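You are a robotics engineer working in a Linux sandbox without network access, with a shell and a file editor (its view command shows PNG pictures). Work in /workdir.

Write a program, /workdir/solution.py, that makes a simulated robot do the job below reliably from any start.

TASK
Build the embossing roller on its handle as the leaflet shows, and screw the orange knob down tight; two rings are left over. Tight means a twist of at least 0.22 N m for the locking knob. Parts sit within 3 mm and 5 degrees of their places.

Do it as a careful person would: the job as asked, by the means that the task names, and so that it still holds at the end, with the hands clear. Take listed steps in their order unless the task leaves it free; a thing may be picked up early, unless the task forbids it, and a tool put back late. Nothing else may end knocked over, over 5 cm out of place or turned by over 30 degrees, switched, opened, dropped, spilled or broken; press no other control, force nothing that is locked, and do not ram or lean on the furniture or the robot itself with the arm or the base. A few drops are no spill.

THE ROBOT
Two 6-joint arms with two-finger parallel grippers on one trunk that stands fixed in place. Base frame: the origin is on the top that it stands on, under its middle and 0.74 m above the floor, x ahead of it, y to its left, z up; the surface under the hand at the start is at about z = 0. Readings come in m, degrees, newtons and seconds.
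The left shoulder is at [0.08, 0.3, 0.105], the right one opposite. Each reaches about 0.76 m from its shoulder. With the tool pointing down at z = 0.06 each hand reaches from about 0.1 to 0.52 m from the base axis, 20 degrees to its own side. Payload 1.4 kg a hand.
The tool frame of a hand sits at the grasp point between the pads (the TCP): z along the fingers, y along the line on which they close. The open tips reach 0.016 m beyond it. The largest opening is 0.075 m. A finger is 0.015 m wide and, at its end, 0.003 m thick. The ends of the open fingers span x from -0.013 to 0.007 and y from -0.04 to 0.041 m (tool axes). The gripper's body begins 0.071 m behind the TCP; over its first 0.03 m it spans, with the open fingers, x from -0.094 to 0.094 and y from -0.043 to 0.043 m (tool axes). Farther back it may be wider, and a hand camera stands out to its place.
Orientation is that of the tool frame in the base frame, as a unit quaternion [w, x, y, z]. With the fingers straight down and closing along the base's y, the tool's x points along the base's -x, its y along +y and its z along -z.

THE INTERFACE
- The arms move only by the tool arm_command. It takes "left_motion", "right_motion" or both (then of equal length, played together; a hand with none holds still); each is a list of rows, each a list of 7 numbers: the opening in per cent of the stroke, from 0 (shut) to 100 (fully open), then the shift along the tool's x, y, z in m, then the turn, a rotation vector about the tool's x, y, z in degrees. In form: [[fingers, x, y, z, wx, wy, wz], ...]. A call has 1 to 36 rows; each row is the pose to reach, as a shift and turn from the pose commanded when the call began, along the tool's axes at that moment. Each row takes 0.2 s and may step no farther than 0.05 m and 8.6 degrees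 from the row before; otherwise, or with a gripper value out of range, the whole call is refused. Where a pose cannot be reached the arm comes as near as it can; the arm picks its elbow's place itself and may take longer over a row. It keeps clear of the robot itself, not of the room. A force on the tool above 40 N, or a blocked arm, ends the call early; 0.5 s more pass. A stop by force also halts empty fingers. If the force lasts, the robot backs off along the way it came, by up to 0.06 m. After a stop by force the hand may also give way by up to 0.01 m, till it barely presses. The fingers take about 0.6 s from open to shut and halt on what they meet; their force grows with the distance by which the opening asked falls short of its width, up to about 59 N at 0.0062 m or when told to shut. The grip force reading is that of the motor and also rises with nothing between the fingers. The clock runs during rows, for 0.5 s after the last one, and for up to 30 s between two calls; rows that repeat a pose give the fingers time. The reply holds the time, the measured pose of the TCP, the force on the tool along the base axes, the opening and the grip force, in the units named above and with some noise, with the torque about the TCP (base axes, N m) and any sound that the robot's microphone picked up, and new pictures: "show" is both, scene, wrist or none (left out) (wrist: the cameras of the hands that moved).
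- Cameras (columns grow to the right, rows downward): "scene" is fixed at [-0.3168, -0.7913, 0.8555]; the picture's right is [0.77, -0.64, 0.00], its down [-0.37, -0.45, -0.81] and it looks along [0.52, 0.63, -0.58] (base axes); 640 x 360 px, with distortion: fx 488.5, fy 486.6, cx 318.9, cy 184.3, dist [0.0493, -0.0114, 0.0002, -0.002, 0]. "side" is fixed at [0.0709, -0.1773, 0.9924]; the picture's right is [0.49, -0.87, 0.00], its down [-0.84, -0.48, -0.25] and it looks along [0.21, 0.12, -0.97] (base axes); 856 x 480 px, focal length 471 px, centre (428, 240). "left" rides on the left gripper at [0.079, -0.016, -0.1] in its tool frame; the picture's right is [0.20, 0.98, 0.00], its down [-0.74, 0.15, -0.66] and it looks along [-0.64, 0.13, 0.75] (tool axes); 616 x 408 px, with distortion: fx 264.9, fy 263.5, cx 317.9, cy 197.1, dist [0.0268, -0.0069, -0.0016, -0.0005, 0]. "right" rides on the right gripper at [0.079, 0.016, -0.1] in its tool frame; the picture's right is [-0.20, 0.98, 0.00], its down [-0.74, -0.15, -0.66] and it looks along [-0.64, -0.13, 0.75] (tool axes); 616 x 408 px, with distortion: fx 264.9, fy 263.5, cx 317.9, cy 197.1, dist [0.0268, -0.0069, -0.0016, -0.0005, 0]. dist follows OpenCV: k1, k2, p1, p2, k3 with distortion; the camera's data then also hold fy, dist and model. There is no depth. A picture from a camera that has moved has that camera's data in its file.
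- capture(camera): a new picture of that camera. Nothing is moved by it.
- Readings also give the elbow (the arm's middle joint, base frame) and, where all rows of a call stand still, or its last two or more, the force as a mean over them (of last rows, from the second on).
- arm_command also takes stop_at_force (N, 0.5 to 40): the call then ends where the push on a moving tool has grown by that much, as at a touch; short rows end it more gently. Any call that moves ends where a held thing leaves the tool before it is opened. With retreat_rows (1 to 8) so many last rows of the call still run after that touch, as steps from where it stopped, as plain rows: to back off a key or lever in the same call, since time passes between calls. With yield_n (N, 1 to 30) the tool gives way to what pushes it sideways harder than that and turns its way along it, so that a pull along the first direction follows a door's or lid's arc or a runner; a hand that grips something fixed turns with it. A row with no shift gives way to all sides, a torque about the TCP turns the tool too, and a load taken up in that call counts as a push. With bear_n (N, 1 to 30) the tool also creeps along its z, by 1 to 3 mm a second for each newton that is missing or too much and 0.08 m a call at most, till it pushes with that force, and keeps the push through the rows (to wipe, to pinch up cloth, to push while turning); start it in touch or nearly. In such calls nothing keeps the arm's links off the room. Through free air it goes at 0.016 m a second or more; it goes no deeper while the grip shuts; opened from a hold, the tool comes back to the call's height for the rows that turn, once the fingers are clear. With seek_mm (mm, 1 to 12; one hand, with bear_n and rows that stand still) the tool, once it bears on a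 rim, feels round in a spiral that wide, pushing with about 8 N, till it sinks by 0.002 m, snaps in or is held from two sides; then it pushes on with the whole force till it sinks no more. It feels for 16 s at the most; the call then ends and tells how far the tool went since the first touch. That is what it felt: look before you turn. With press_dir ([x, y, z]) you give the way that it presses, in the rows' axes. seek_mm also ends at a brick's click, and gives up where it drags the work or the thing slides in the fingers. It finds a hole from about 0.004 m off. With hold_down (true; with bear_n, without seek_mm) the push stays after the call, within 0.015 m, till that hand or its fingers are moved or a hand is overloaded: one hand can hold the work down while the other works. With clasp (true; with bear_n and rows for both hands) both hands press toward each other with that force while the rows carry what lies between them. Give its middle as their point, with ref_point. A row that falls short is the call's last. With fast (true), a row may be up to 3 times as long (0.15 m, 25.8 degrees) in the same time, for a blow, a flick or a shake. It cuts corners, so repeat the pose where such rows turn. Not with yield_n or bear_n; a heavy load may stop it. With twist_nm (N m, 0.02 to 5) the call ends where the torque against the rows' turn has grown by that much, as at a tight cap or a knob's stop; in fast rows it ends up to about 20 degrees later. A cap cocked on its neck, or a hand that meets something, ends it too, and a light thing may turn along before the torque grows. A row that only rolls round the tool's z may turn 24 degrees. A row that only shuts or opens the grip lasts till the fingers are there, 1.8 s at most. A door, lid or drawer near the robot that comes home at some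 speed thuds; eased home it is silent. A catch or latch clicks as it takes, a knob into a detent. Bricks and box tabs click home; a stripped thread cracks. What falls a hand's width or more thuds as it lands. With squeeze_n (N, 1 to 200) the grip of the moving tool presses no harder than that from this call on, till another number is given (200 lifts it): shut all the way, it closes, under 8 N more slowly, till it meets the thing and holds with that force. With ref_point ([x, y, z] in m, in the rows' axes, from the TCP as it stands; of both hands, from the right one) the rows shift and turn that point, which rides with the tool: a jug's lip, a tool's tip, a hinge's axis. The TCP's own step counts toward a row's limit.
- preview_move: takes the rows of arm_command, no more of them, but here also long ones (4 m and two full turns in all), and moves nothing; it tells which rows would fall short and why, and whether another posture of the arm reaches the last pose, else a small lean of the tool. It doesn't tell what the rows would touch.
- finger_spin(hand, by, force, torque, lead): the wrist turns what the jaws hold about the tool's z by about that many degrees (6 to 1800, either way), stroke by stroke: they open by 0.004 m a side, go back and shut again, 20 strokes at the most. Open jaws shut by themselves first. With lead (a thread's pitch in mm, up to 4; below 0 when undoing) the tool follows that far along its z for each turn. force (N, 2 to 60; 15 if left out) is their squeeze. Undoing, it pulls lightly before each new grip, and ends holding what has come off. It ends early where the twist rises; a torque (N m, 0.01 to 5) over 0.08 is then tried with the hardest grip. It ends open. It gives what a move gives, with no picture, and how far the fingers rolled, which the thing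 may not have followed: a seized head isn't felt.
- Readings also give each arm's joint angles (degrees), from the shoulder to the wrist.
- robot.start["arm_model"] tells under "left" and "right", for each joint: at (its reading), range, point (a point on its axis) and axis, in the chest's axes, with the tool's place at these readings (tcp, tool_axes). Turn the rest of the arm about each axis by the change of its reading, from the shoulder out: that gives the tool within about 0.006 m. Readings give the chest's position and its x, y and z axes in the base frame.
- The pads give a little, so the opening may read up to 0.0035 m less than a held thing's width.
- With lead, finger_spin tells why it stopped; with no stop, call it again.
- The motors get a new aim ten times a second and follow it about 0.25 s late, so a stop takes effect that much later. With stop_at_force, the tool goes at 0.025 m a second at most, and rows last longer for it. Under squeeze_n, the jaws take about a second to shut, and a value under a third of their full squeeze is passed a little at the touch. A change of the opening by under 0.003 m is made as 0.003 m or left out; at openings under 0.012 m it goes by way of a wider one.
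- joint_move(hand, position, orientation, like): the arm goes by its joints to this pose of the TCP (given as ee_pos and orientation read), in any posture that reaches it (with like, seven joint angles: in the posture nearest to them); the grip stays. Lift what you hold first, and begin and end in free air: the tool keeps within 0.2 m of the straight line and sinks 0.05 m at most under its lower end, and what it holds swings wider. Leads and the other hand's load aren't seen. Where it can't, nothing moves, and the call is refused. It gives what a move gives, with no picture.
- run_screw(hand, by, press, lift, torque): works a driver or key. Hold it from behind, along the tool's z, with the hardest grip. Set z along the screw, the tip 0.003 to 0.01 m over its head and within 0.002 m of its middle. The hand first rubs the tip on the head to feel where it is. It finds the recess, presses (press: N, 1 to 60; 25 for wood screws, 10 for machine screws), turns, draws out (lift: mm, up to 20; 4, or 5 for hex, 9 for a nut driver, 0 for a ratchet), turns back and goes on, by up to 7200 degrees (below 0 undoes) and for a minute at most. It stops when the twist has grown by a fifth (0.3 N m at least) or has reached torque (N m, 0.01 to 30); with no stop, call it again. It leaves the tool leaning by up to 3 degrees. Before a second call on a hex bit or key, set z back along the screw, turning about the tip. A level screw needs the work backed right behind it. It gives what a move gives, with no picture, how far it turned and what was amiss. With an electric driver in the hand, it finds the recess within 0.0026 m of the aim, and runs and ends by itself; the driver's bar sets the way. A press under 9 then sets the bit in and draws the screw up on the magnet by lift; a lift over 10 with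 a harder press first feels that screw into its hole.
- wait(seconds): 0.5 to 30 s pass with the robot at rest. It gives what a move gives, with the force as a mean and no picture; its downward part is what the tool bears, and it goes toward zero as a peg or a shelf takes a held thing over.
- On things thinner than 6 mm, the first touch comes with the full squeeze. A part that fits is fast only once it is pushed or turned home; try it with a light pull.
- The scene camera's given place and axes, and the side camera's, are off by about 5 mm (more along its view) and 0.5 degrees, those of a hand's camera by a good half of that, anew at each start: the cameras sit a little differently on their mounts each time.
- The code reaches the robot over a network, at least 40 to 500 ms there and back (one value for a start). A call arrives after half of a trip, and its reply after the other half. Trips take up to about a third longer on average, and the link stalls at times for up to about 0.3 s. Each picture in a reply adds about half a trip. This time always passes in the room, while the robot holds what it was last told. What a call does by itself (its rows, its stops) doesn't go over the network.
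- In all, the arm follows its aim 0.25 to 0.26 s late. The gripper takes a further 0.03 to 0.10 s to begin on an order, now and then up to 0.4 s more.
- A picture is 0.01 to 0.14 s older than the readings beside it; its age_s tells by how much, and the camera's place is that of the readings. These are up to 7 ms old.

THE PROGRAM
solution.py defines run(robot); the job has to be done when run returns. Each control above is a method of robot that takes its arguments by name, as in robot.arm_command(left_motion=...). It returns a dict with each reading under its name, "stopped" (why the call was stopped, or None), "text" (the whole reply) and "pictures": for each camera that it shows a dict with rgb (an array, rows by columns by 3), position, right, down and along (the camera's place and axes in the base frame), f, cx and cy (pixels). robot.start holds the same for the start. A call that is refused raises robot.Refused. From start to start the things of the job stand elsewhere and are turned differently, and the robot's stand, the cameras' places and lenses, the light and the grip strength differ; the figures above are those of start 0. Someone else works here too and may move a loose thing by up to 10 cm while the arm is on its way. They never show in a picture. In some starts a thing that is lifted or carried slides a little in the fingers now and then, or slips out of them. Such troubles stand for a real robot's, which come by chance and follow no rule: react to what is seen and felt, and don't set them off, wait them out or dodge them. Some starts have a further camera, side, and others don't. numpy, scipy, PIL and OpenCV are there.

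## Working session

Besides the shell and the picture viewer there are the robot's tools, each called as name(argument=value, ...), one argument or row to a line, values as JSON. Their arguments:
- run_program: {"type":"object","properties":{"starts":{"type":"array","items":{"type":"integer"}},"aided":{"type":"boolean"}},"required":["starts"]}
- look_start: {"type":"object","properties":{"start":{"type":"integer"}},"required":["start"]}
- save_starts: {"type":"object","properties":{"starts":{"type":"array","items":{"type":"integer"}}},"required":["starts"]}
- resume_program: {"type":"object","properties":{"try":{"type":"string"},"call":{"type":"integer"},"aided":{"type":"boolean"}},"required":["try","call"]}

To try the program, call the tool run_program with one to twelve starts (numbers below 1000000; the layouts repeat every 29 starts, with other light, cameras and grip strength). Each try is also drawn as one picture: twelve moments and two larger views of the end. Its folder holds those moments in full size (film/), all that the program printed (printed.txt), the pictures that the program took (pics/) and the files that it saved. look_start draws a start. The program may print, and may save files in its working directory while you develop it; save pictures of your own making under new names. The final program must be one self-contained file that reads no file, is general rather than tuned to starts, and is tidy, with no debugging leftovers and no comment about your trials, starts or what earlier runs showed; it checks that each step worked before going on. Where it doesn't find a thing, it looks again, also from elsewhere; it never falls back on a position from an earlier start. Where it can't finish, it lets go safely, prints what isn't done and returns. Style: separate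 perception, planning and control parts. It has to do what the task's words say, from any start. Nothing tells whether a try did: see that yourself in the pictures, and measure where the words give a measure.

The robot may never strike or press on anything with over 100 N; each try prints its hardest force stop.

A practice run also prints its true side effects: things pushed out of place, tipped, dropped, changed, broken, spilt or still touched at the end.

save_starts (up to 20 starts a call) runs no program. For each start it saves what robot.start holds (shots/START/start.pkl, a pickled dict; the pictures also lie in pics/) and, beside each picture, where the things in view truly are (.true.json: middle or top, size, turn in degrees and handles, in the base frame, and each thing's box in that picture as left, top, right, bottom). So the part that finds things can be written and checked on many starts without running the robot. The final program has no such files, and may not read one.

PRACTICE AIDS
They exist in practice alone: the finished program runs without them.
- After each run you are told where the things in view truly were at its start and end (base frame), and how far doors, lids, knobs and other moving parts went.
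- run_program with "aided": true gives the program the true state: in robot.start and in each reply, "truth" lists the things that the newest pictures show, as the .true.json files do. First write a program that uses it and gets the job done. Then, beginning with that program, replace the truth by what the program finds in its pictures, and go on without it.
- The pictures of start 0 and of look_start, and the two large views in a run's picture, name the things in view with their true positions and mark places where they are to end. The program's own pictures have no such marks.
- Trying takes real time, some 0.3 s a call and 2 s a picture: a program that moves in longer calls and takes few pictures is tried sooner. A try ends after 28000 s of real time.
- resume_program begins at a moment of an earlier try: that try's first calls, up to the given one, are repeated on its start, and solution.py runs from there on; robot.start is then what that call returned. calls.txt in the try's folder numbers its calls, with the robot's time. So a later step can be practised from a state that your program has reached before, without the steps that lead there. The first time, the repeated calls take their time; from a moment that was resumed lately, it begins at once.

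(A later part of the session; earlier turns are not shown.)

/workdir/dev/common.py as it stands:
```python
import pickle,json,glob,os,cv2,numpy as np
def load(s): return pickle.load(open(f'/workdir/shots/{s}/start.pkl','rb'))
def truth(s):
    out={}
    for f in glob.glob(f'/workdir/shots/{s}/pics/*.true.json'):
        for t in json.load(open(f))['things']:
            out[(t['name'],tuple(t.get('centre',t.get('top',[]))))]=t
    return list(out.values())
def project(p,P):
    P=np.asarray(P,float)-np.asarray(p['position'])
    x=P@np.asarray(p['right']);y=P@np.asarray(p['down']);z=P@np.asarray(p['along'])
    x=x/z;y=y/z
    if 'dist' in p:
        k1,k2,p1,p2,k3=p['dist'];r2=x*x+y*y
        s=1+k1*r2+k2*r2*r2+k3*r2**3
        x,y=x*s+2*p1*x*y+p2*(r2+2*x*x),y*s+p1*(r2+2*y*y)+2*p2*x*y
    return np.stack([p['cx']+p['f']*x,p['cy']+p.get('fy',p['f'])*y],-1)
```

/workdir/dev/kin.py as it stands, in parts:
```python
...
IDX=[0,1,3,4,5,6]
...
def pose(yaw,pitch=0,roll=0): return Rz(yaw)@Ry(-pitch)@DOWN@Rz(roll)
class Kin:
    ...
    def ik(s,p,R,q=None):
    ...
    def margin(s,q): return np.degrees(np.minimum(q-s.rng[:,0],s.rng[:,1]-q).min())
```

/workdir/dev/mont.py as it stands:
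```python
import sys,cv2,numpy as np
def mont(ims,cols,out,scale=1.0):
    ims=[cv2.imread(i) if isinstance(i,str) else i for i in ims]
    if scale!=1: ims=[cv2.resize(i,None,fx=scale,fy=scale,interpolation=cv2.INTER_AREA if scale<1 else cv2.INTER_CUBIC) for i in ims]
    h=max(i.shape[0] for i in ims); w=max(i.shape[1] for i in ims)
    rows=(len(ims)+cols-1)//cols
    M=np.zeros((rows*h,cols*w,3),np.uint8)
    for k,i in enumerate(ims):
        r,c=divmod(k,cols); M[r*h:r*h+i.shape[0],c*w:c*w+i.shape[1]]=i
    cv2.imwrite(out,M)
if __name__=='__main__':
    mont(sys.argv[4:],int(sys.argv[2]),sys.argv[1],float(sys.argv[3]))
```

View /workdir/dev/m.png

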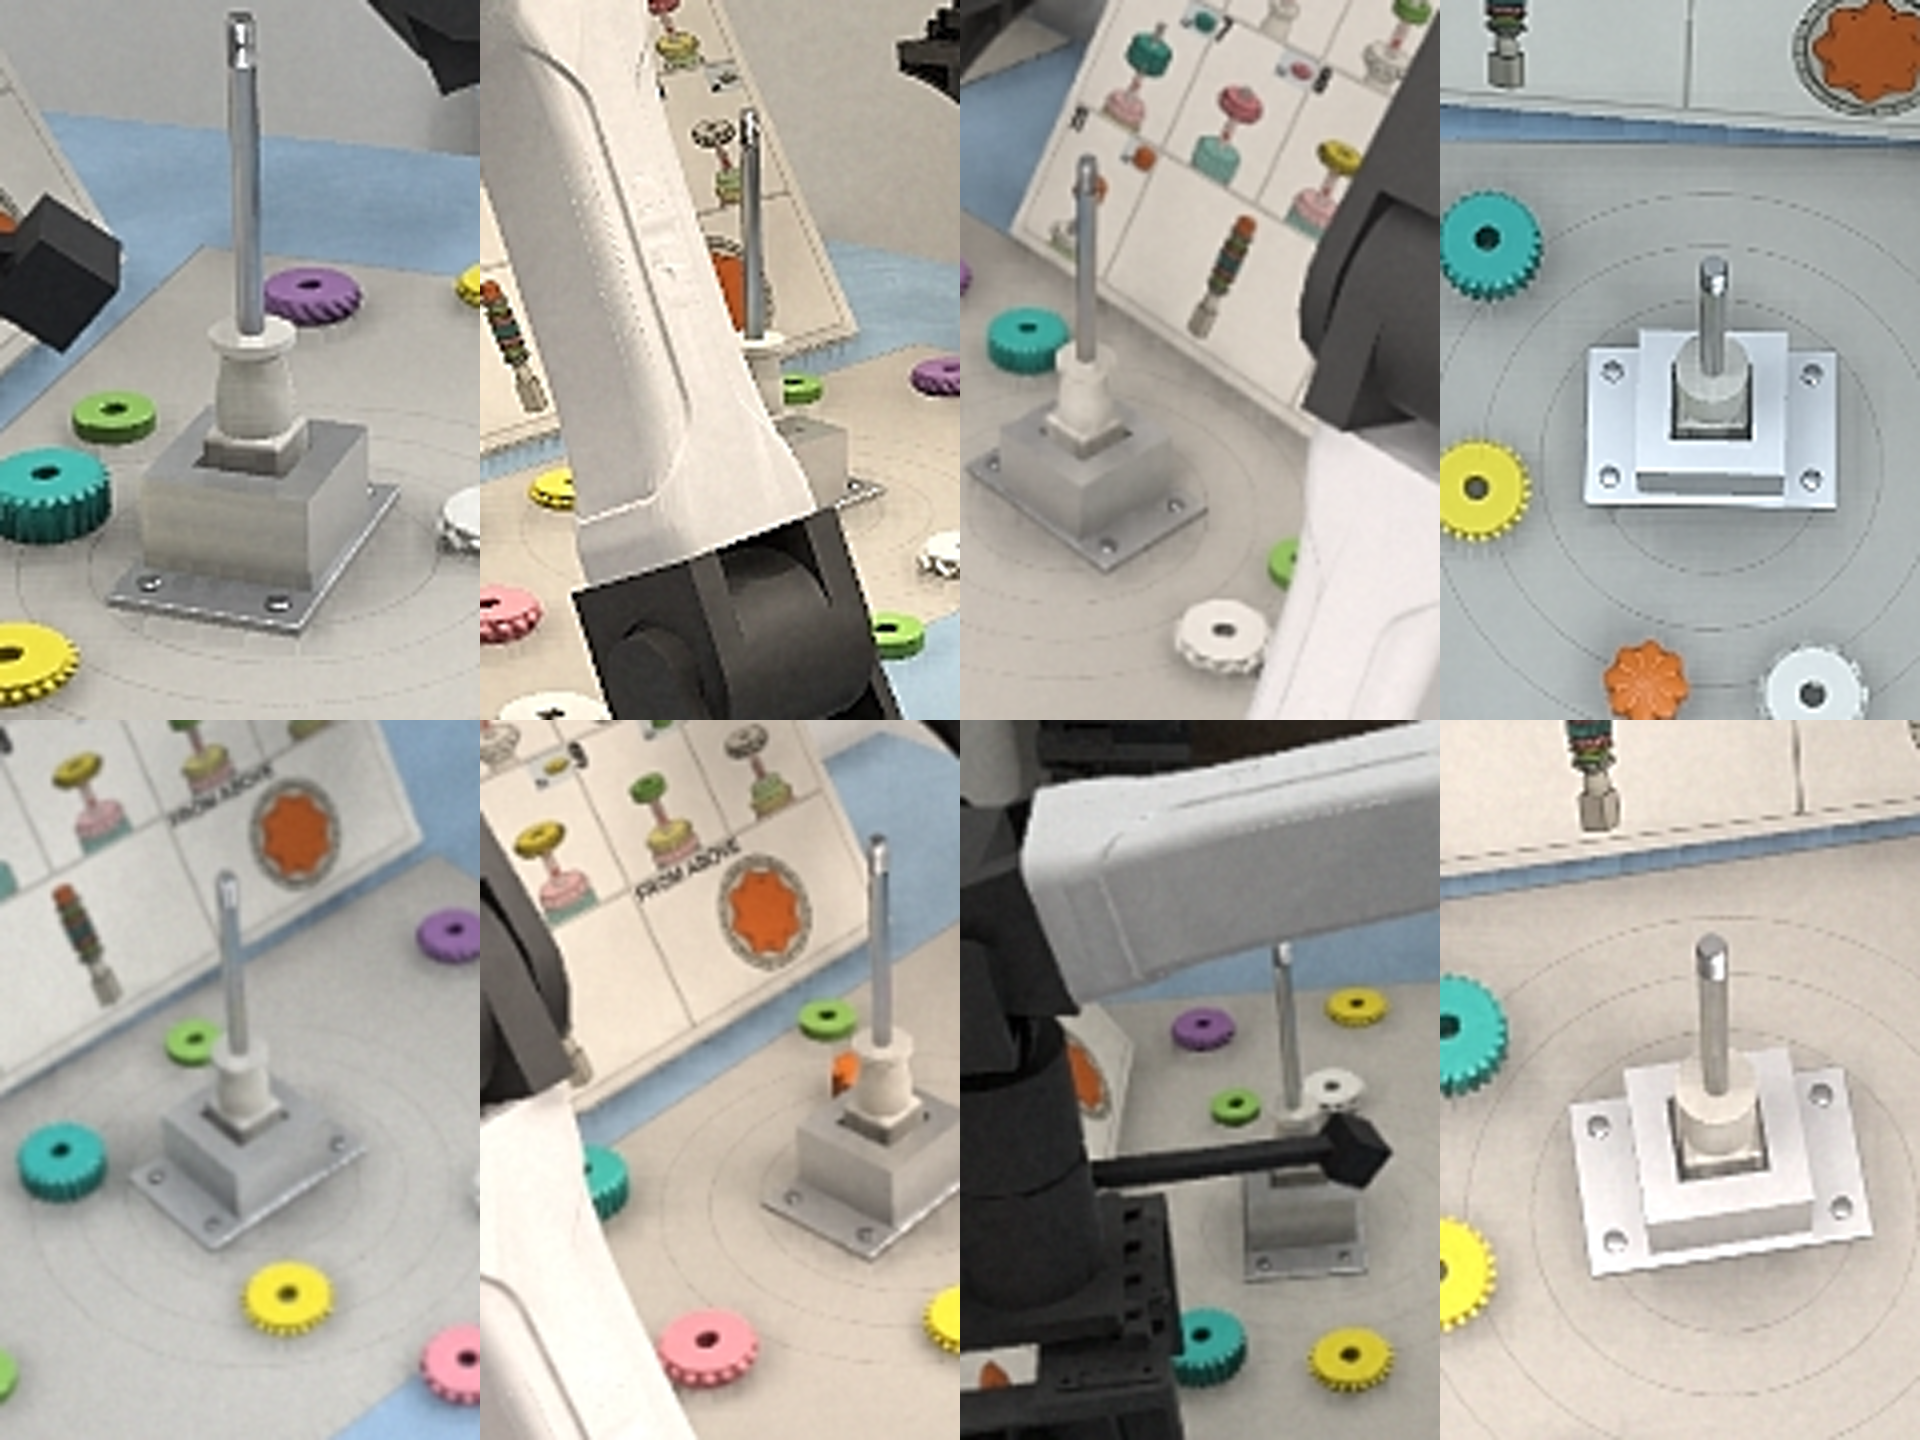

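```bash
cd /workdir; cat > dev/ctl.py <<'E'
import numpy as np, pickle
from scipy.spatial.transform import Rotation as Rot
from kin import *
def quat_R(q): return Rot.from_quat([q[1],q[2],q[3],q[0]]).as_matrix()
def R_quat(R):
    q=Rot.from_matrix(R).as_quat(); return [float(q[3]),float(q[0]),float(q[1]),float(q[2])]
def rv(R): return Rot.from_matrix(R).as_rotvec(degrees=True)
def vr(w): return Rot.from_rotvec(w,degrees=True).as_matrix()
LOG=[]
class Arm:
    def __init__(s,robot,side):
        s.r=robot;s.side=side;s.last=robot.start
        s.k=Kin(pickle.load(open('/workdir/shots/0/start.pkl','rb')),side)
        s.base=s.k.pt[0][:2]
        s.sync(robot.start);s.g=100*robot.start[side+'_gripper_width']/0.075
        s.g=min(s.g,100)
    def meas(s,r=None):
        r=r or s.last
        return np.array(r[s.side+'_ee_pos']),quat_R(r[s.side+'_orientation'])
    def sync(s,r): s.p,s.R=s.meas(r)
    def az(s,p): return np.degrees(np.arctan2(p[1]-s.base[1],p[0]-s.base[0]))
    def rad(s,p,pitch,dyaw=0): return pose(s.az(p)+dyaw,pitch)
    def path(s,poses,g=None,show=None,hold=1,tag='',**kw):
        if g is not None: s.g=g
        rows=[];q=np.radians(np.array(s.last[s.side+'_joint angles'])[IDX])
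        for p,R in poses:
            q,ok=s.k.ik(p,R,q)
            if not ok or s.k.margin(q)<0.3: raise RuntimeError(f'unreachable {p} {np.degrees(q)}')
            rows.append([float(s.g),*map(float,s.R.T@(p-s.p)),*map(float,rv(s.R.T@R))])
        rows+=[rows[-1]]*hold
        if show: kw['show']=show
        r=s.r.arm_command(**{s.side+'_motion':rows},**kw)
        s.p,s.R=poses[-1];s.last=r;LOG.append(dict(r,tag=tag,side=s.side,cmd=(s.p,s.R)))
        m,Rm=s.meas()
        print(tag,s.side[0],'t',r['time'],'cmd',np.round(s.p,4),'err',np.round((m-s.p)*1e3,1),'rot',np.round(rv(Rm@s.R.T),2),'F',r[s.side+'_ft_force'],'w',r[s.side+'_gripper_width'],r[s.side+'_grasp_force'],r['stopped'] or '')
        extra=[l for l in r['text'].split('\n') if not l.startswith(('time','left_','right_','chest')) and 'joints allow' not in l]
        if extra: print('   ',extra)
        if r['stopped'] or 'out of reach' in r['text']: s.sync(r)
        return r
    def go(s,p,R=None,step=0.03,n=1,**kw):
        p=np.array(p,float); R=s.R if R is None else R
        w=rv(s.R.T@R)
        n=int(max(n,np.ceil(np.linalg.norm(p-s.p)/step),np.ceil(np.linalg.norm(w)/7)))
        return s.path([(s.p+(p-s.p)*k/n,s.R@vr(w*k/n)) for k in range(1,n+1)],**kw)
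def save(): pickle.dump(LOG,open('log.pkl','wb'))
E
cat > solution.py <<'E'
import sys; sys.path.insert(0,'/workdir/dev')
from ctl import *
def run(robot):
  try:
    S=np.array([0.39,-0.01,0])
    for side in ('right','left'):
        a=Arm(robot,side)
        u=np.r_[S[:2]-a.base,0];u/=np.linalg.norm(u); v=np.cross([0,0,1],u)
        p=a.p+[-0.04,0,0.07]; a.go(p,a.rad(p,25),show='wrist',tag='up')
        for d,l,z,pitch in [(0.15,0,0.2,15),(0.12,0,0.13,0),(0.12,0,0.22,25),(0.08,0,0.22,30),(0.0,0,0.23,32),(0.0,0,0.21,32),(0.0,0.03,0.21,32),(0.0,-0.03,0.21,32),(0.,0,0.25,45),(0.1,0,0.22,32)]:
            p=S-u*d+v*l+[0,0,z]; a.go(p,a.rad(p,pitch),show='wrist',tag=f'{d} {l} {z} {pitch}')
  finally: save()
E
```

```text
(no output)
```

run_program(
  starts=[0],
)

```text
start 0: the program ran to its end; ended at 38 s after 22 calls; force stops 0; side effects: none; picture: runs/005_start0/film.png
truly, at the start (base frame, m): zigzag ring middle [0.362, -0.143, 0.005], turned 32.0 degrees; spacer ring middle [0.261, 0.094, 0.005], turned 97.0 degrees; stitch ring middle [0.242, -0.246, 0.005], turned -2.0 degrees; pearl ring middle [0.436, 0.278, 0.006], turned -29.0 degrees; fluted ring middle [0.478, 0.118, 0.01], turned 127.0 degrees; pearl ring middle [0.129, -0.121, 0.006], turned 123.0 degrees; stitch ring middle [0.352, 0.097, 0.005], turned -166.0 degrees; spacer ring middle [0.44, -0.106, 0.005], turned 146.0 degrees; zigzag ring middle [0.29, 0.235, 0.005], turned -5.0 degrees; locking knob middle [0.297, 0.004, 0.012], turned -50.0 degrees; rope ring middle [0.445, -0.224, 0.006], turned 63.0 degrees; l-letter tile middle [0.404, 0.396, 0.011], turned -97.0 degrees; rope ring middle [0.449, 0.197, 0.006], turned 100.0 degrees; y-letter tile middle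 [0.338, 0.396, 0.011], turned 179.0 degrees; y-letter tile middle [0.464, 0.393, 0.011], turned 98.0 degrees; i-letter tile middle [0.4, 0.448, 0.011], turned 178.0 degrees
truly, at the end (base frame, m): zigzag ring middle [0.362, -0.143, 0.005], turned 32.0 degrees; spacer ring middle [0.261, 0.094, 0.005], turned 97.0 degrees; stitch ring middle [0.242, -0.246, 0.005], turned -2.0 degrees; pearl ring middle [0.436, 0.278, 0.006], turned -29.0 degrees; fluted ring middle [0.478, 0.118, 0.01], turned 127.0 degrees; pearl ring middle [0.129, -0.121, 0.006], turned 123.0 degrees; stitch ring middle [0.352, 0.097, 0.005], turned -166.0 degrees; spacer ring middle [0.44, -0.106, 0.005], turned 146.0 degrees; zigzag ring middle [0.29, 0.235, 0.005], turned -5.0 degrees; locking knob middle [0.297, 0.004, 0.012], turned -50.0 degrees; roller handle middle [0.385, -0.01, 0.103], turned -90.0 degrees; rope ring middle [0.449, 0.197, 0.006], turned 100.0 degrees; rope ring middle [0.445, -0.224, 0.006], turned 63.0 degrees; leaflet middle [0.629, 0.023, 0.133], turned -89.0 degrees; y-letter tile middle [0.338, 0.396, 0.011], turned 179.0 degrees; h-letter tile middle [0.272, 0.392, 0.011], turned -89.0 degrees
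 [-0.21  0.98  0.24] F [1.1, 0.8, 2.1] w 0.0751 0.0 
0.08 0 0.22 30 r t 9.2 cmd [ 0.3299 -0.0628  0.22  ] err [-7.5 -4.2 -4.3] rot [-0.55  1.57  0.19] F [-0.7, -2.2, -2.6] w 0.0751 0.1 
0.0 0 0.23 32 r t 10.9 cmd [ 0.39 -0.01  0.23] err [-1.8  2.5  1.1] rot [ 1.05 -0.25  0.13] F [-2.7, -1.8, -3.3] w 0.0751 0.0 
0.0 0 0.21 32 r t 12.2 cmd [ 0.39 -0.01  0.21] err [-3.8  1.1 -6.4] rot [-0.74  1.72  0.24] F [2.8, 2.6, 2.0] w 0.0751 0.1 
0.0 0.03 0.21 32 r t 13.4 cmd [0.3702 0.0125 0.21  ] err [-0.8 -1.5 -5.4] rot [-0.51  1.43 -0.29] F [0.9, 1.4, 2.4] w 0.0751 0.0 
0.0 -0.03 0.21 32 r t 14.9 cmd [ 0.4098 -0.0325  0.21  ] err [-0.  -0.6 -6. ] rot [-0.43  1.26 -0.14] F [1.5, 2.3, 1.8] w 0.0751 0.0 
0.0 0 0.25 45 r t 16.3 cmd [ 0.39 -0.01  0.25] err [-1.8 -2.5 -0.4] rot [-0.17  1.29 -0.11] F [1.7, 0.4, 2.5] w 0.0751 0.1 
0.1 0 0.22 32 r t 18.2 cmd [ 0.3149 -0.076   0.22  ] err [4.2 4.5 2.4] rot [ 1.09 -0.54  0.39] F [1.7, 0.4, 0.6] w 0.0751 0.1 
up l t 20.1 cmd [0.3572 0.2938 0.1871] err [-1.  -0.5  1.4] rot [-0.67  0.88  0.57] F [2.5, 0.7, 1.6] w 0.0751 0.1 
0.15 0 0.2 15 l t 22.7 cmd [0.2807 0.0927 0.2   ] err [-1.6  1.3  0.4] rot [-0.36 -0.54  0.24] F [-1.2, 2.8, -2.7] w 0.0751 0.0 
0.12 0 0.13 0 l t 24.4 cmd [0.3025 0.0721 0.13  ] err [-0.5 -0.1 -0.6] rot [-0.06 -0.47  0.13] F [-2.0, 2.2, -0.3] w 0.0751 0.0 
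0.12 0 0.22 25 l t 26.3 cmd [0.3025 0.0721 0.22  ] err [ 0.2  4.8 -9. ] rot [3.08 2.04 0.92] F [3.3, -0.7, 1.0] w 0.0748 0.1 
0.08 0 0.22 30 l t 27.7 cmd [0.3317 0.0448 0.22  ] err [-7.3 13.4 -7.2] rot [2.8  1.48 0.91] F [-0.9, 2.9, -3.0] w 0.0748 0.0 
0.0 0 0.23 32 l t 29.6 cmd [ 0.39 -0.01  0.23] err [-7.7  8.3  1.3] rot [ 0.97  0.37 -0.43] F [-4.6, 4.7, -2.0] w 0.0751 0.1 
0.0 0 0.21 32 l t 30.8 cmd [ 0.39 -0.01  0.21] err [-0.8  2.2 -5.6] rot [ 1.1   0.71 -0.42] F [3.3, -2.8, 2.5] w 0.0751 0.0 
0.0 0.03 0.21 32 l t 32.3 cmd [0.4105 0.0119 0.21  ] err [-1.7 -0.1 -6.6] rot [ 1.01  0.67 -0.51] F [-1.5, 0.8, -1.0] w 0.0751 0.0 
0.0 -0.03 0.21 32 l t 33.8 cmd [ 0.3695 -0.0319  0.21  ] err [13.7 17.8 -5.8] rot [1.69 0.15 3.32] F [3.2, 3.7, -2.0] w 0.0748 0.1 
    ['left hand out of reach, approached as far as the arm can: row 3 (row 3: the arm would meet the other arm; short by 0.005 m and 1.0 degrees)']
0.0 0 0.25 45 l t 35.4 cmd [ 0.39 -0.01  0.25] err [ -7.8  -0.3 -10.4] rot [ 2.11  1.91 -0.1 ] F [4.2, 1.6, 0.4] w 0.0748 0.1 
0.1 0 0.22 32 l t 37.3 cmd [0.3171 0.0585 0.22  ] err [ 12.7 -15.   -0.7] rot [-1.75 -2.38 -0.14] F [5.9, -3.1, 1.2] w 0.0748 0.0
```

```bash
cd /workdir; head -8 runs/005_start0/printed.txt; python3 dev/mont.py dev/m.png 3 1 $(ls runs/005_start0/pics/*right.png | tail -11) $(ls runs/005_start0/pics/*left.png | tail -9|head -1); ls runs/005_start0/pics | tr '\n' ' '
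```

```text
up r t 1.8 cmd [ 0.3579 -0.2942  0.195 ] err [-2.6  0.5  1.5] rot [ 0.76  0.77 -0.36] F [1.7, -0.8, 1.8] w 0.0751 0.1 
0.15 0 0.2 15 r t 4.2 cmd [ 0.2773 -0.109   0.2   ] err [-0.   0.4 -2.6] rot [ 0.53 -0.18  0.26] F [-1.3, -0.4, -1.5] w 0.0751 0.1 
0.12 0 0.13 0 r t 5.9 cmd [ 0.2998 -0.0892  0.13  ] err [-1.9 -0.6 -0.7] rot [ 0.23 -0.28  0.17] F [-1.9, -1.0, -1.7] w 0.0751 0.0 
0.12 0 0.22 25 r t 7.8 cmd [ 0.2998 -0.0892  0.22  ] err [-2.1 -0.7 -1.1] rot [-0.21  0.98  0.24] F [1.1, 0.8, 2.1] w 0.0751 0.0 
0.08 0 0.22 30 r t 9.2 cmd [ 0.3299 -0.0628  0.22  ] err [-7.5 -4.2 -4.3] rot [-0.55  1.57  0.19] F [-0.7, -2.2, -2.6] w 0.0751 0.1 
0.0 0 0.23 32 r t 10.9 cmd [ 0.39 -0.01  0.23] err [-1.8  2.5  1.1] rot [ 1.05 -0.25  0.13] F [-2.7, -1.8, -3.3] w 0.0751 0.0 
0.0 0 0.21 32 r t 12.2 cmd [ 0.39 -0.01  0.21] err [-3.8  1.1 -6.4] rot [-0.74  1.72  0.24] F [2.8, 2.6, 2.0] w 0.0751 0.1 
0.0 0.03 0.21 32 r t 13.4 cmd [0.3702 0.0125 0.21  ] err [-0.8 -1.5 -5.4] rot [-0.51  1.43 -0.29] F [0.9, 1.4, 2.4] w 0.0751 0.0 
000_left.json 000_left.png 000_right.json 000_right.png 000_scene.json 000_scene.png 000_side.json 000_side.png 001_right.json 001_right.png 002_right.json 002_right.png 003_right.json 003_right.png 005_right.json 005_right.png 006_right.json 006_right.png 007_right.json 007_right.png 008_right.json 008_right.png 010_right.json 010_right.png 011_right.json 011_right.png 012_right.json 012_right.png 013_right.json 013_right.png 015_left.json 015_left.png 016_left.json 016_left.png 017_left.json 017_left.png 019_left.json 019_left.png 020_left.json 020_left.png 021_left.json 021_left.png 023_left.json 023_left.png 024_left.json 024_left.png 025_left.json 025_left.png 026_left.json 026_left.png 028_left.json 028_left.png 
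```

View /workdir/dev/m.png

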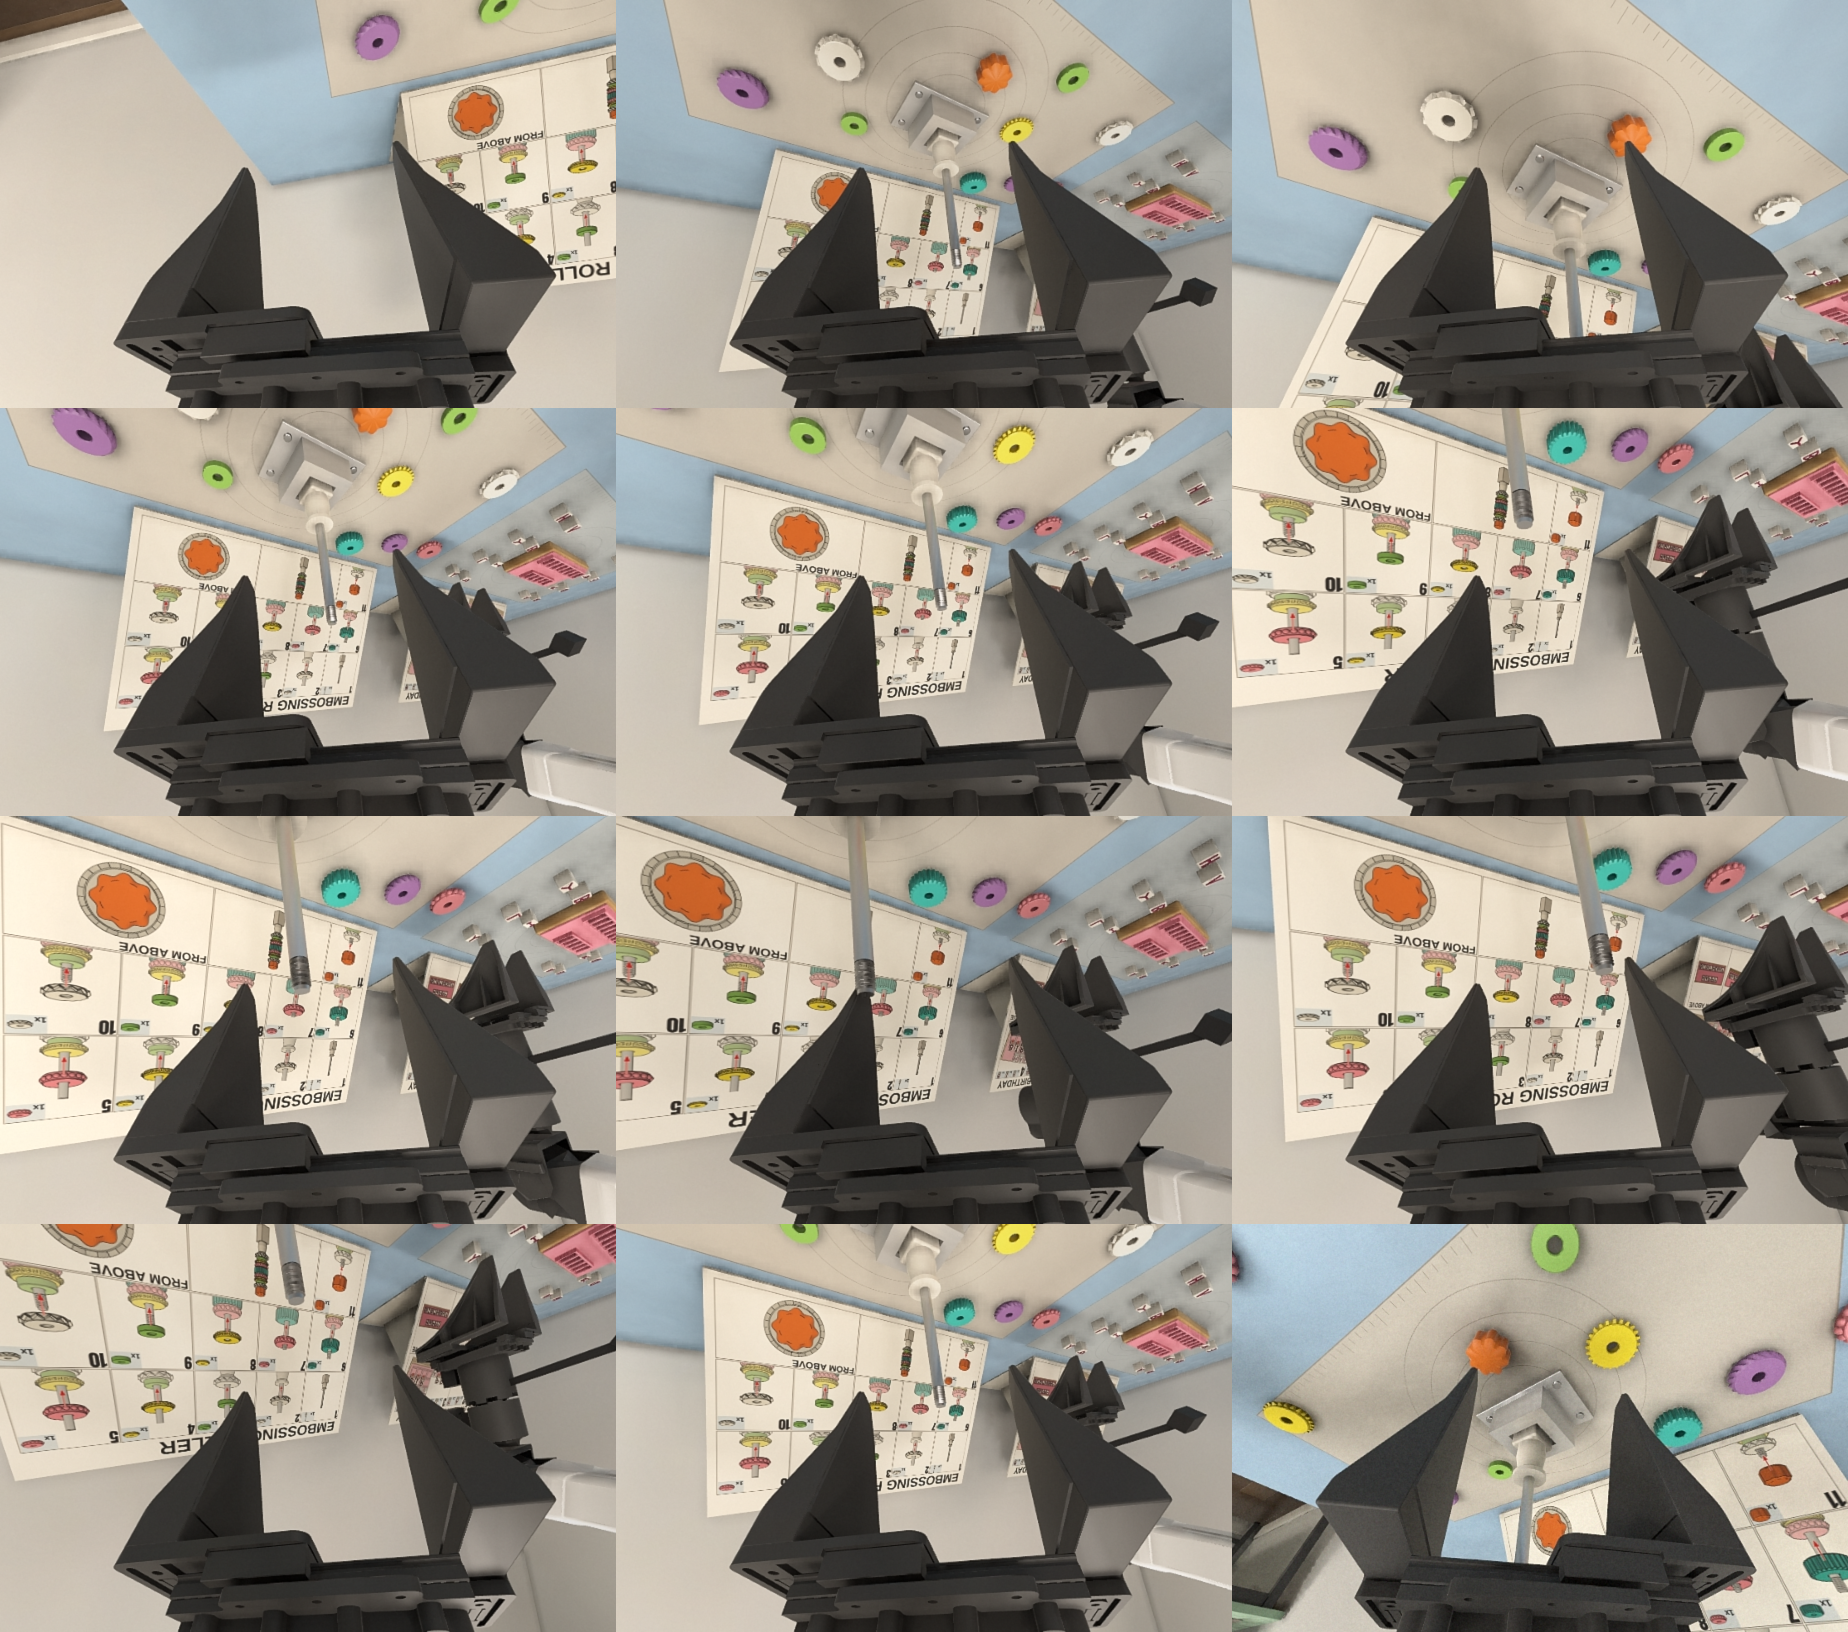

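```bash
cd /workdir; python3 - <<'E'
import sys; sys.path.insert(0,'/workdir/dev')
from common import *; from mont import mont
P='runs/005_start0/pics/'
def crop(f,u,v,h=40): return cv2.copyMakeBorder(cv2.imread(f),h,h,h,h,0)[v:v+2*h,u:u+2*h]
ims=[crop(P+'007_right.png',290,100),crop(P+'008_right.png',300,155),crop(P+'011_right.png',370,135),crop(P+'012_right.png',293,60),
crop(P+'003_right.png',216,120),crop(P+'003_right.png',398,134),crop(P+'003_right.png',492,146),crop(P+'017_left.png',380,122),
crop(P+'006_right.png',310,70),crop(P+'003_right.png',335,220),crop(P+'005_right.png',320,120),crop('runs/004_start0/pics/013_right.png',580,190)]
mont(ims,4,'dev/m.png',6)
E
python3 dev/mont.py dev/m2.png 3 1 $(ls runs/005_start0/pics/*left.png | tail -9)
```

```text
(no output)
```

View /workdir/dev/m.png

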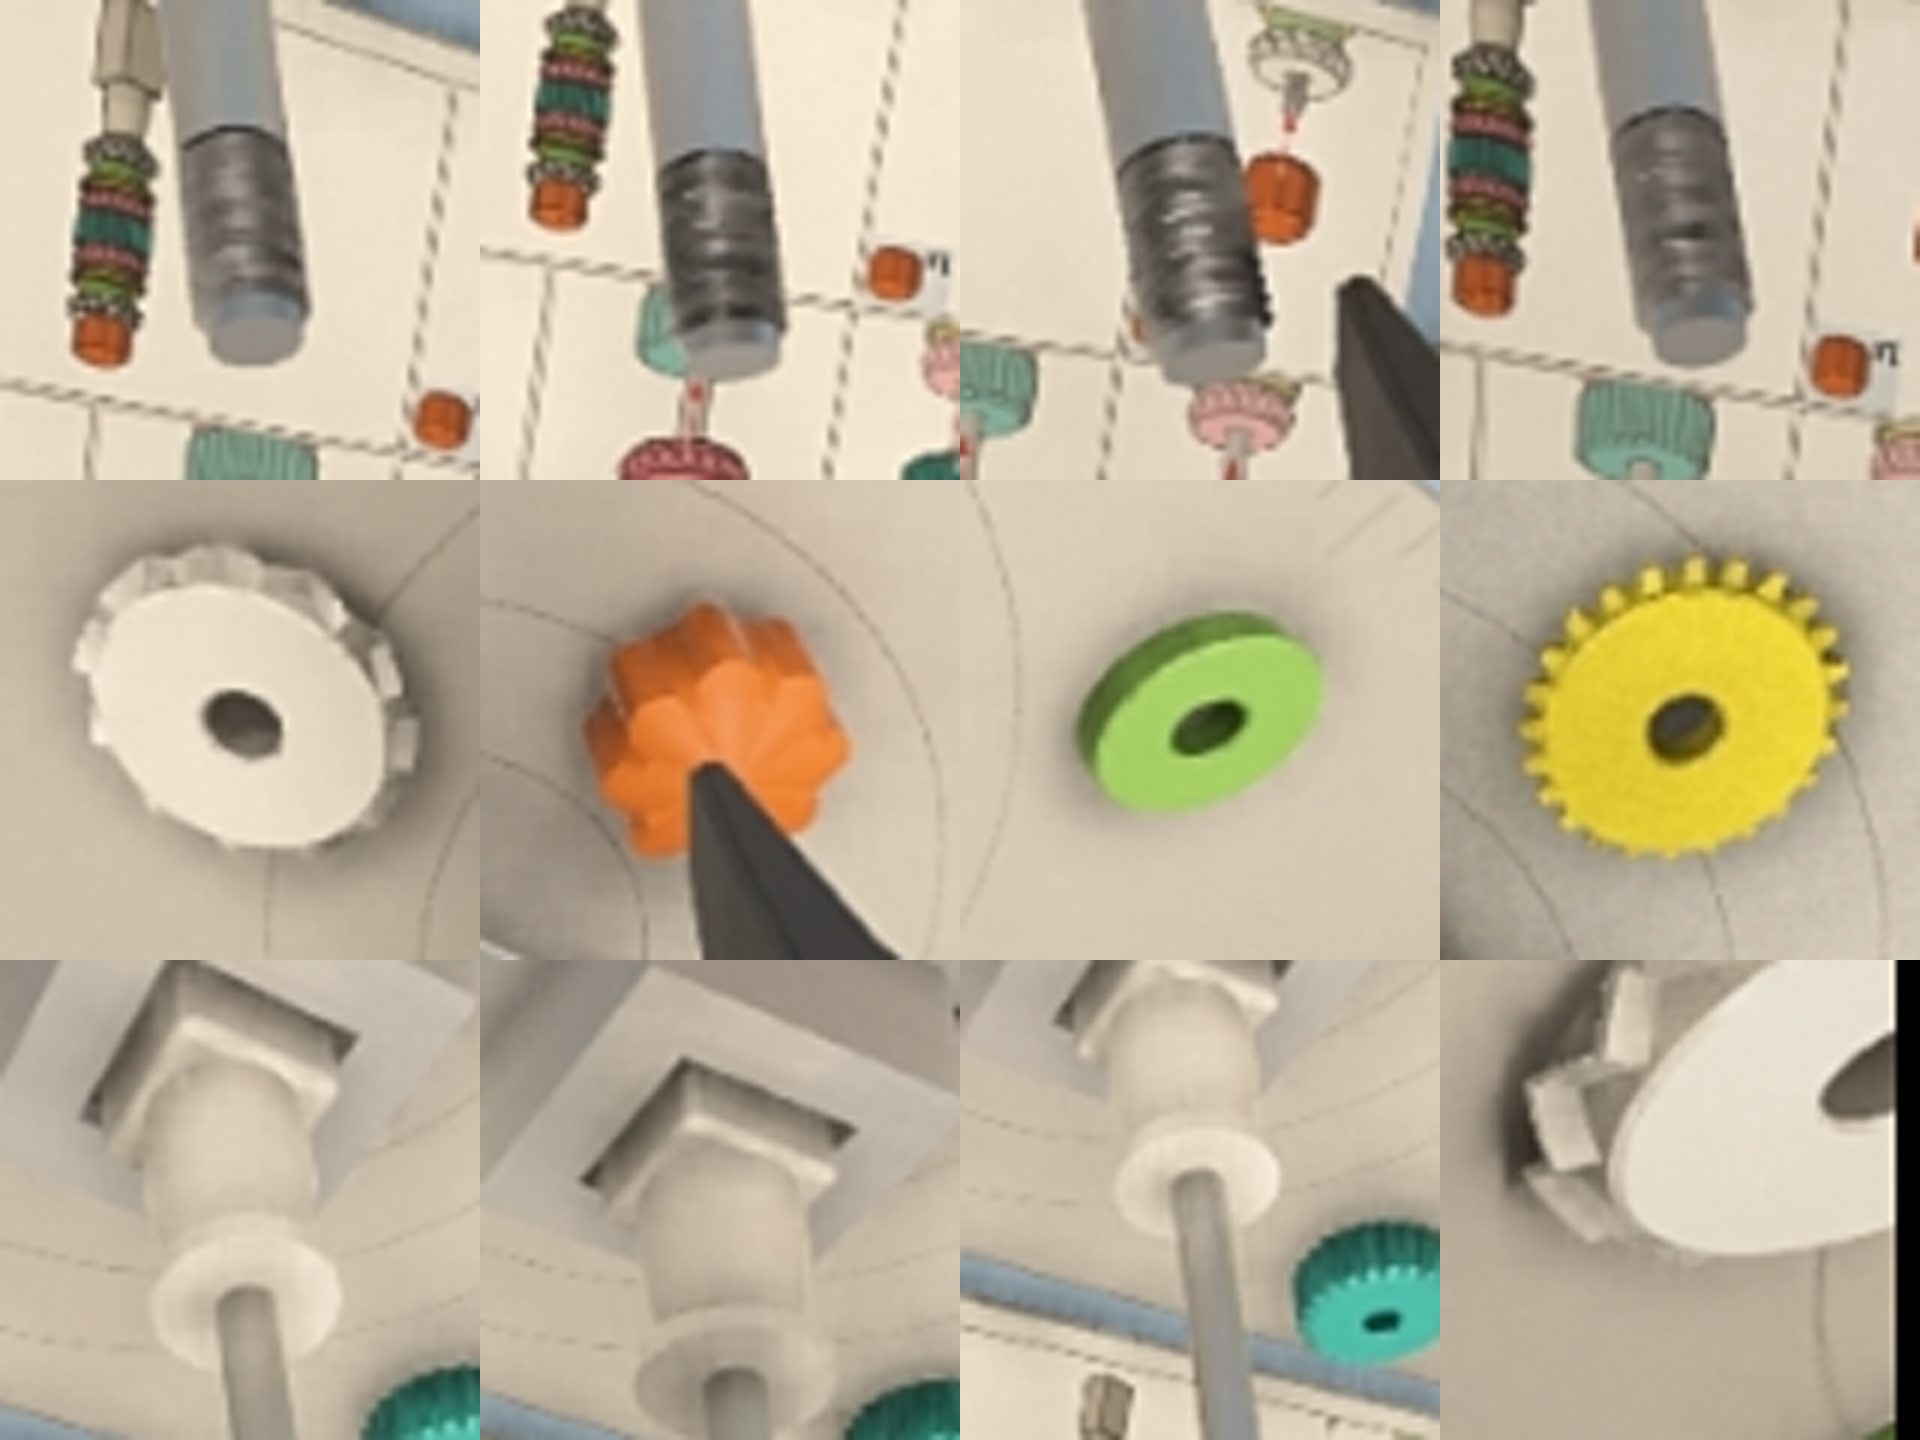

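View /workdir/dev/m2.png

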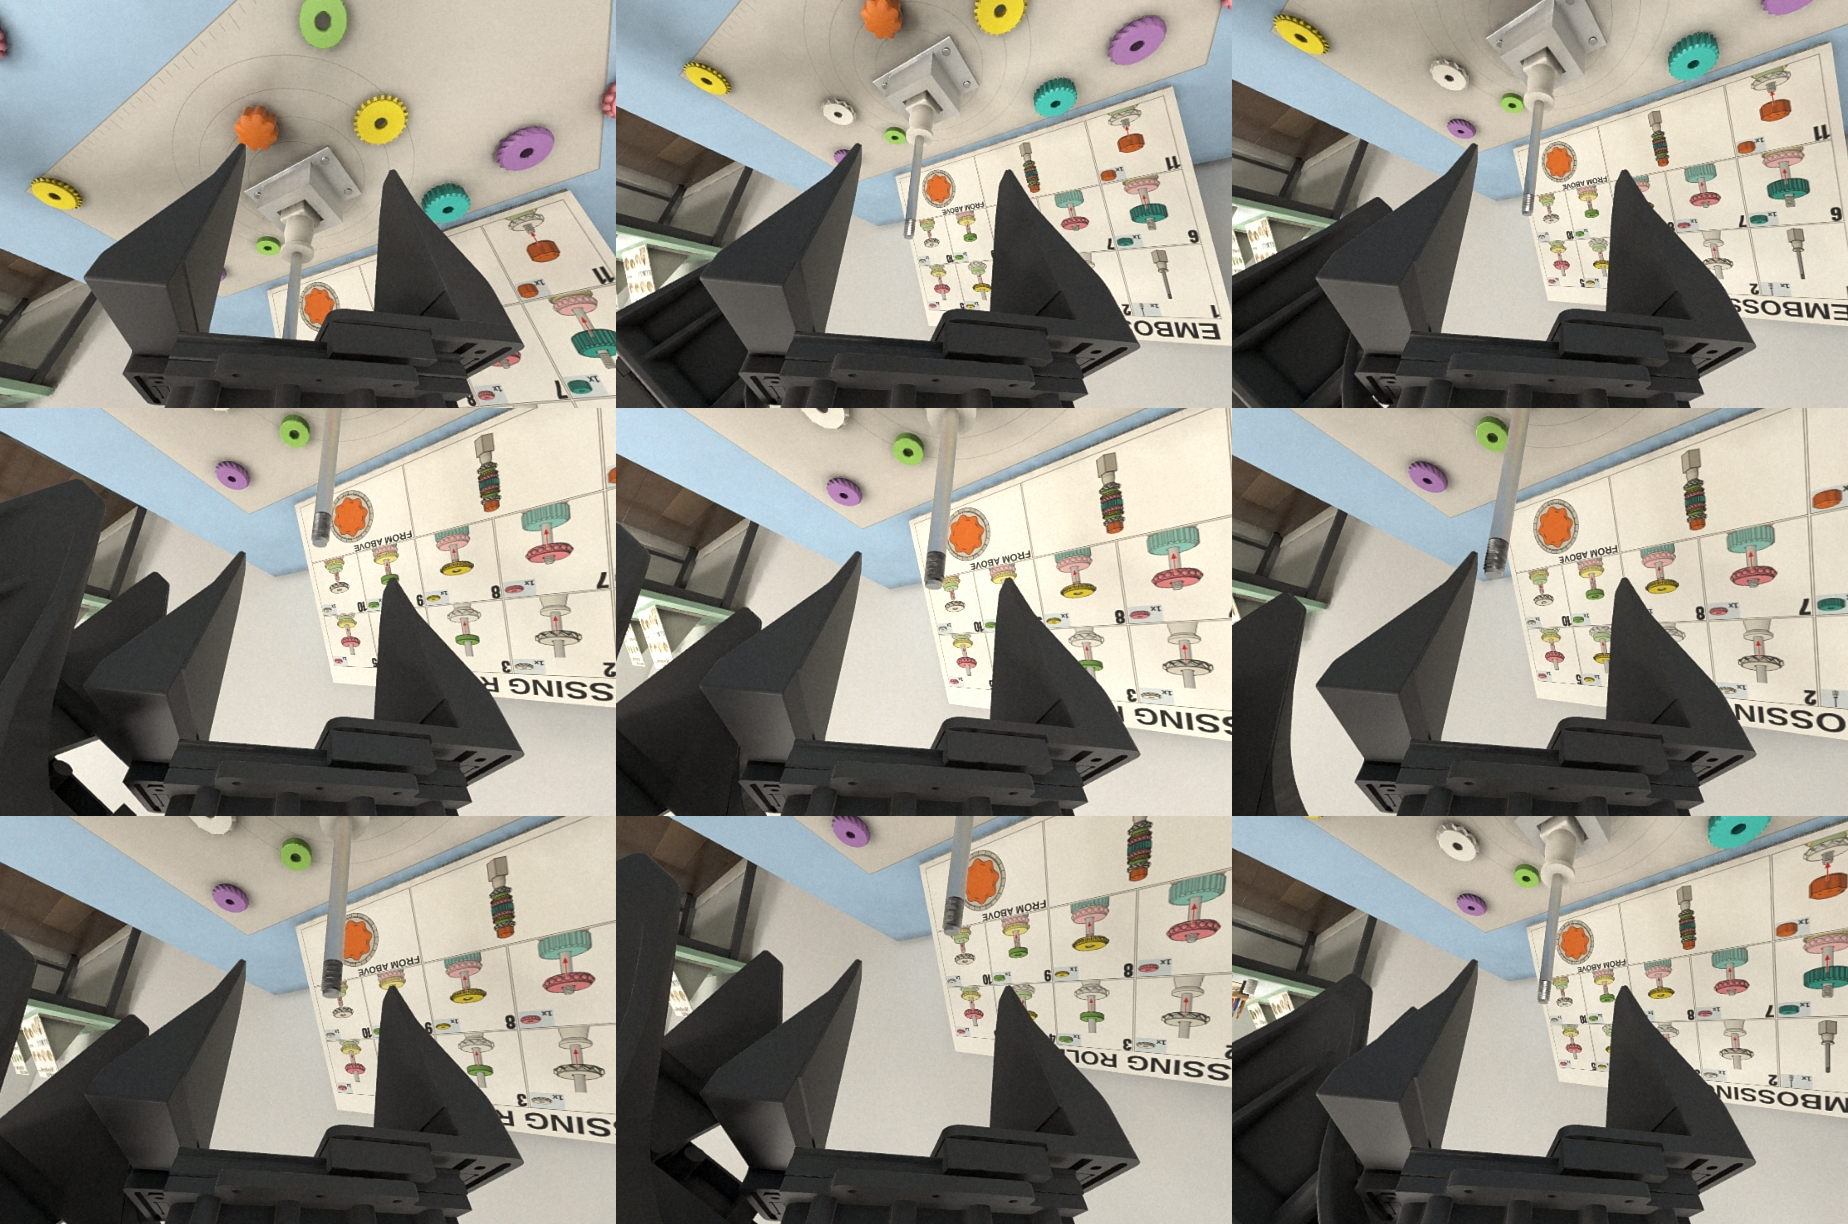

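```bash
cd /workdir; cat > solution.py <<'E'
import sys; sys.path.insert(0,'/workdir/dev')
from ctl import *
def run(robot):
  try:
    a=Arm(robot,'right')
    p=a.p+[-0.04,0,0.07]; a.go(p,a.rad(p,25),tag='up')
    p=np.array([0.42,-0.15,0.22]); a.go(p,a.rad(p,32),tag='there')
    q0,_=a.k.ik(a.p,a.R)
    def show(qc):
        qm,_=a.k.ik(*a.meas(),qc)
        print('   cmd',np.round(np.degrees(qc-q0),2),'meas',np.round(np.degrees(qm-q0),2),'err',np.round(np.degrees(qm-qc),2))
    show(q0)
    for d in [0.5,1,1.5,2,2.2,2.4,2.6,2.8,2.4,2,1.6,1.2,0.8,0.4,0,-0.2,-0.4,-0.6,-0.6,-2,0]:
        q=q0+np.radians(d); a.path([a.k.fk(q)[:2]],hold=0); show(q)
    r=robot.wait(seconds=3); a.last=r; show(q)
    for amp,n in [(2,10),(3,16),(1.5,8),(3,30)]:
        q=q0+np.radians(2); a.path([a.k.fk(q)[:2]],hold=0); show(q)
        a.path([a.k.fk(q0+np.radians(amp*(1-i/n)*(-1)**i*np.array([.5,.5,.5,1,1,1])))[:2] for i in range(n+1)],hold=0,tag='dither'); show(q0)
  finally: save()
E
```

```text
(no output)
```

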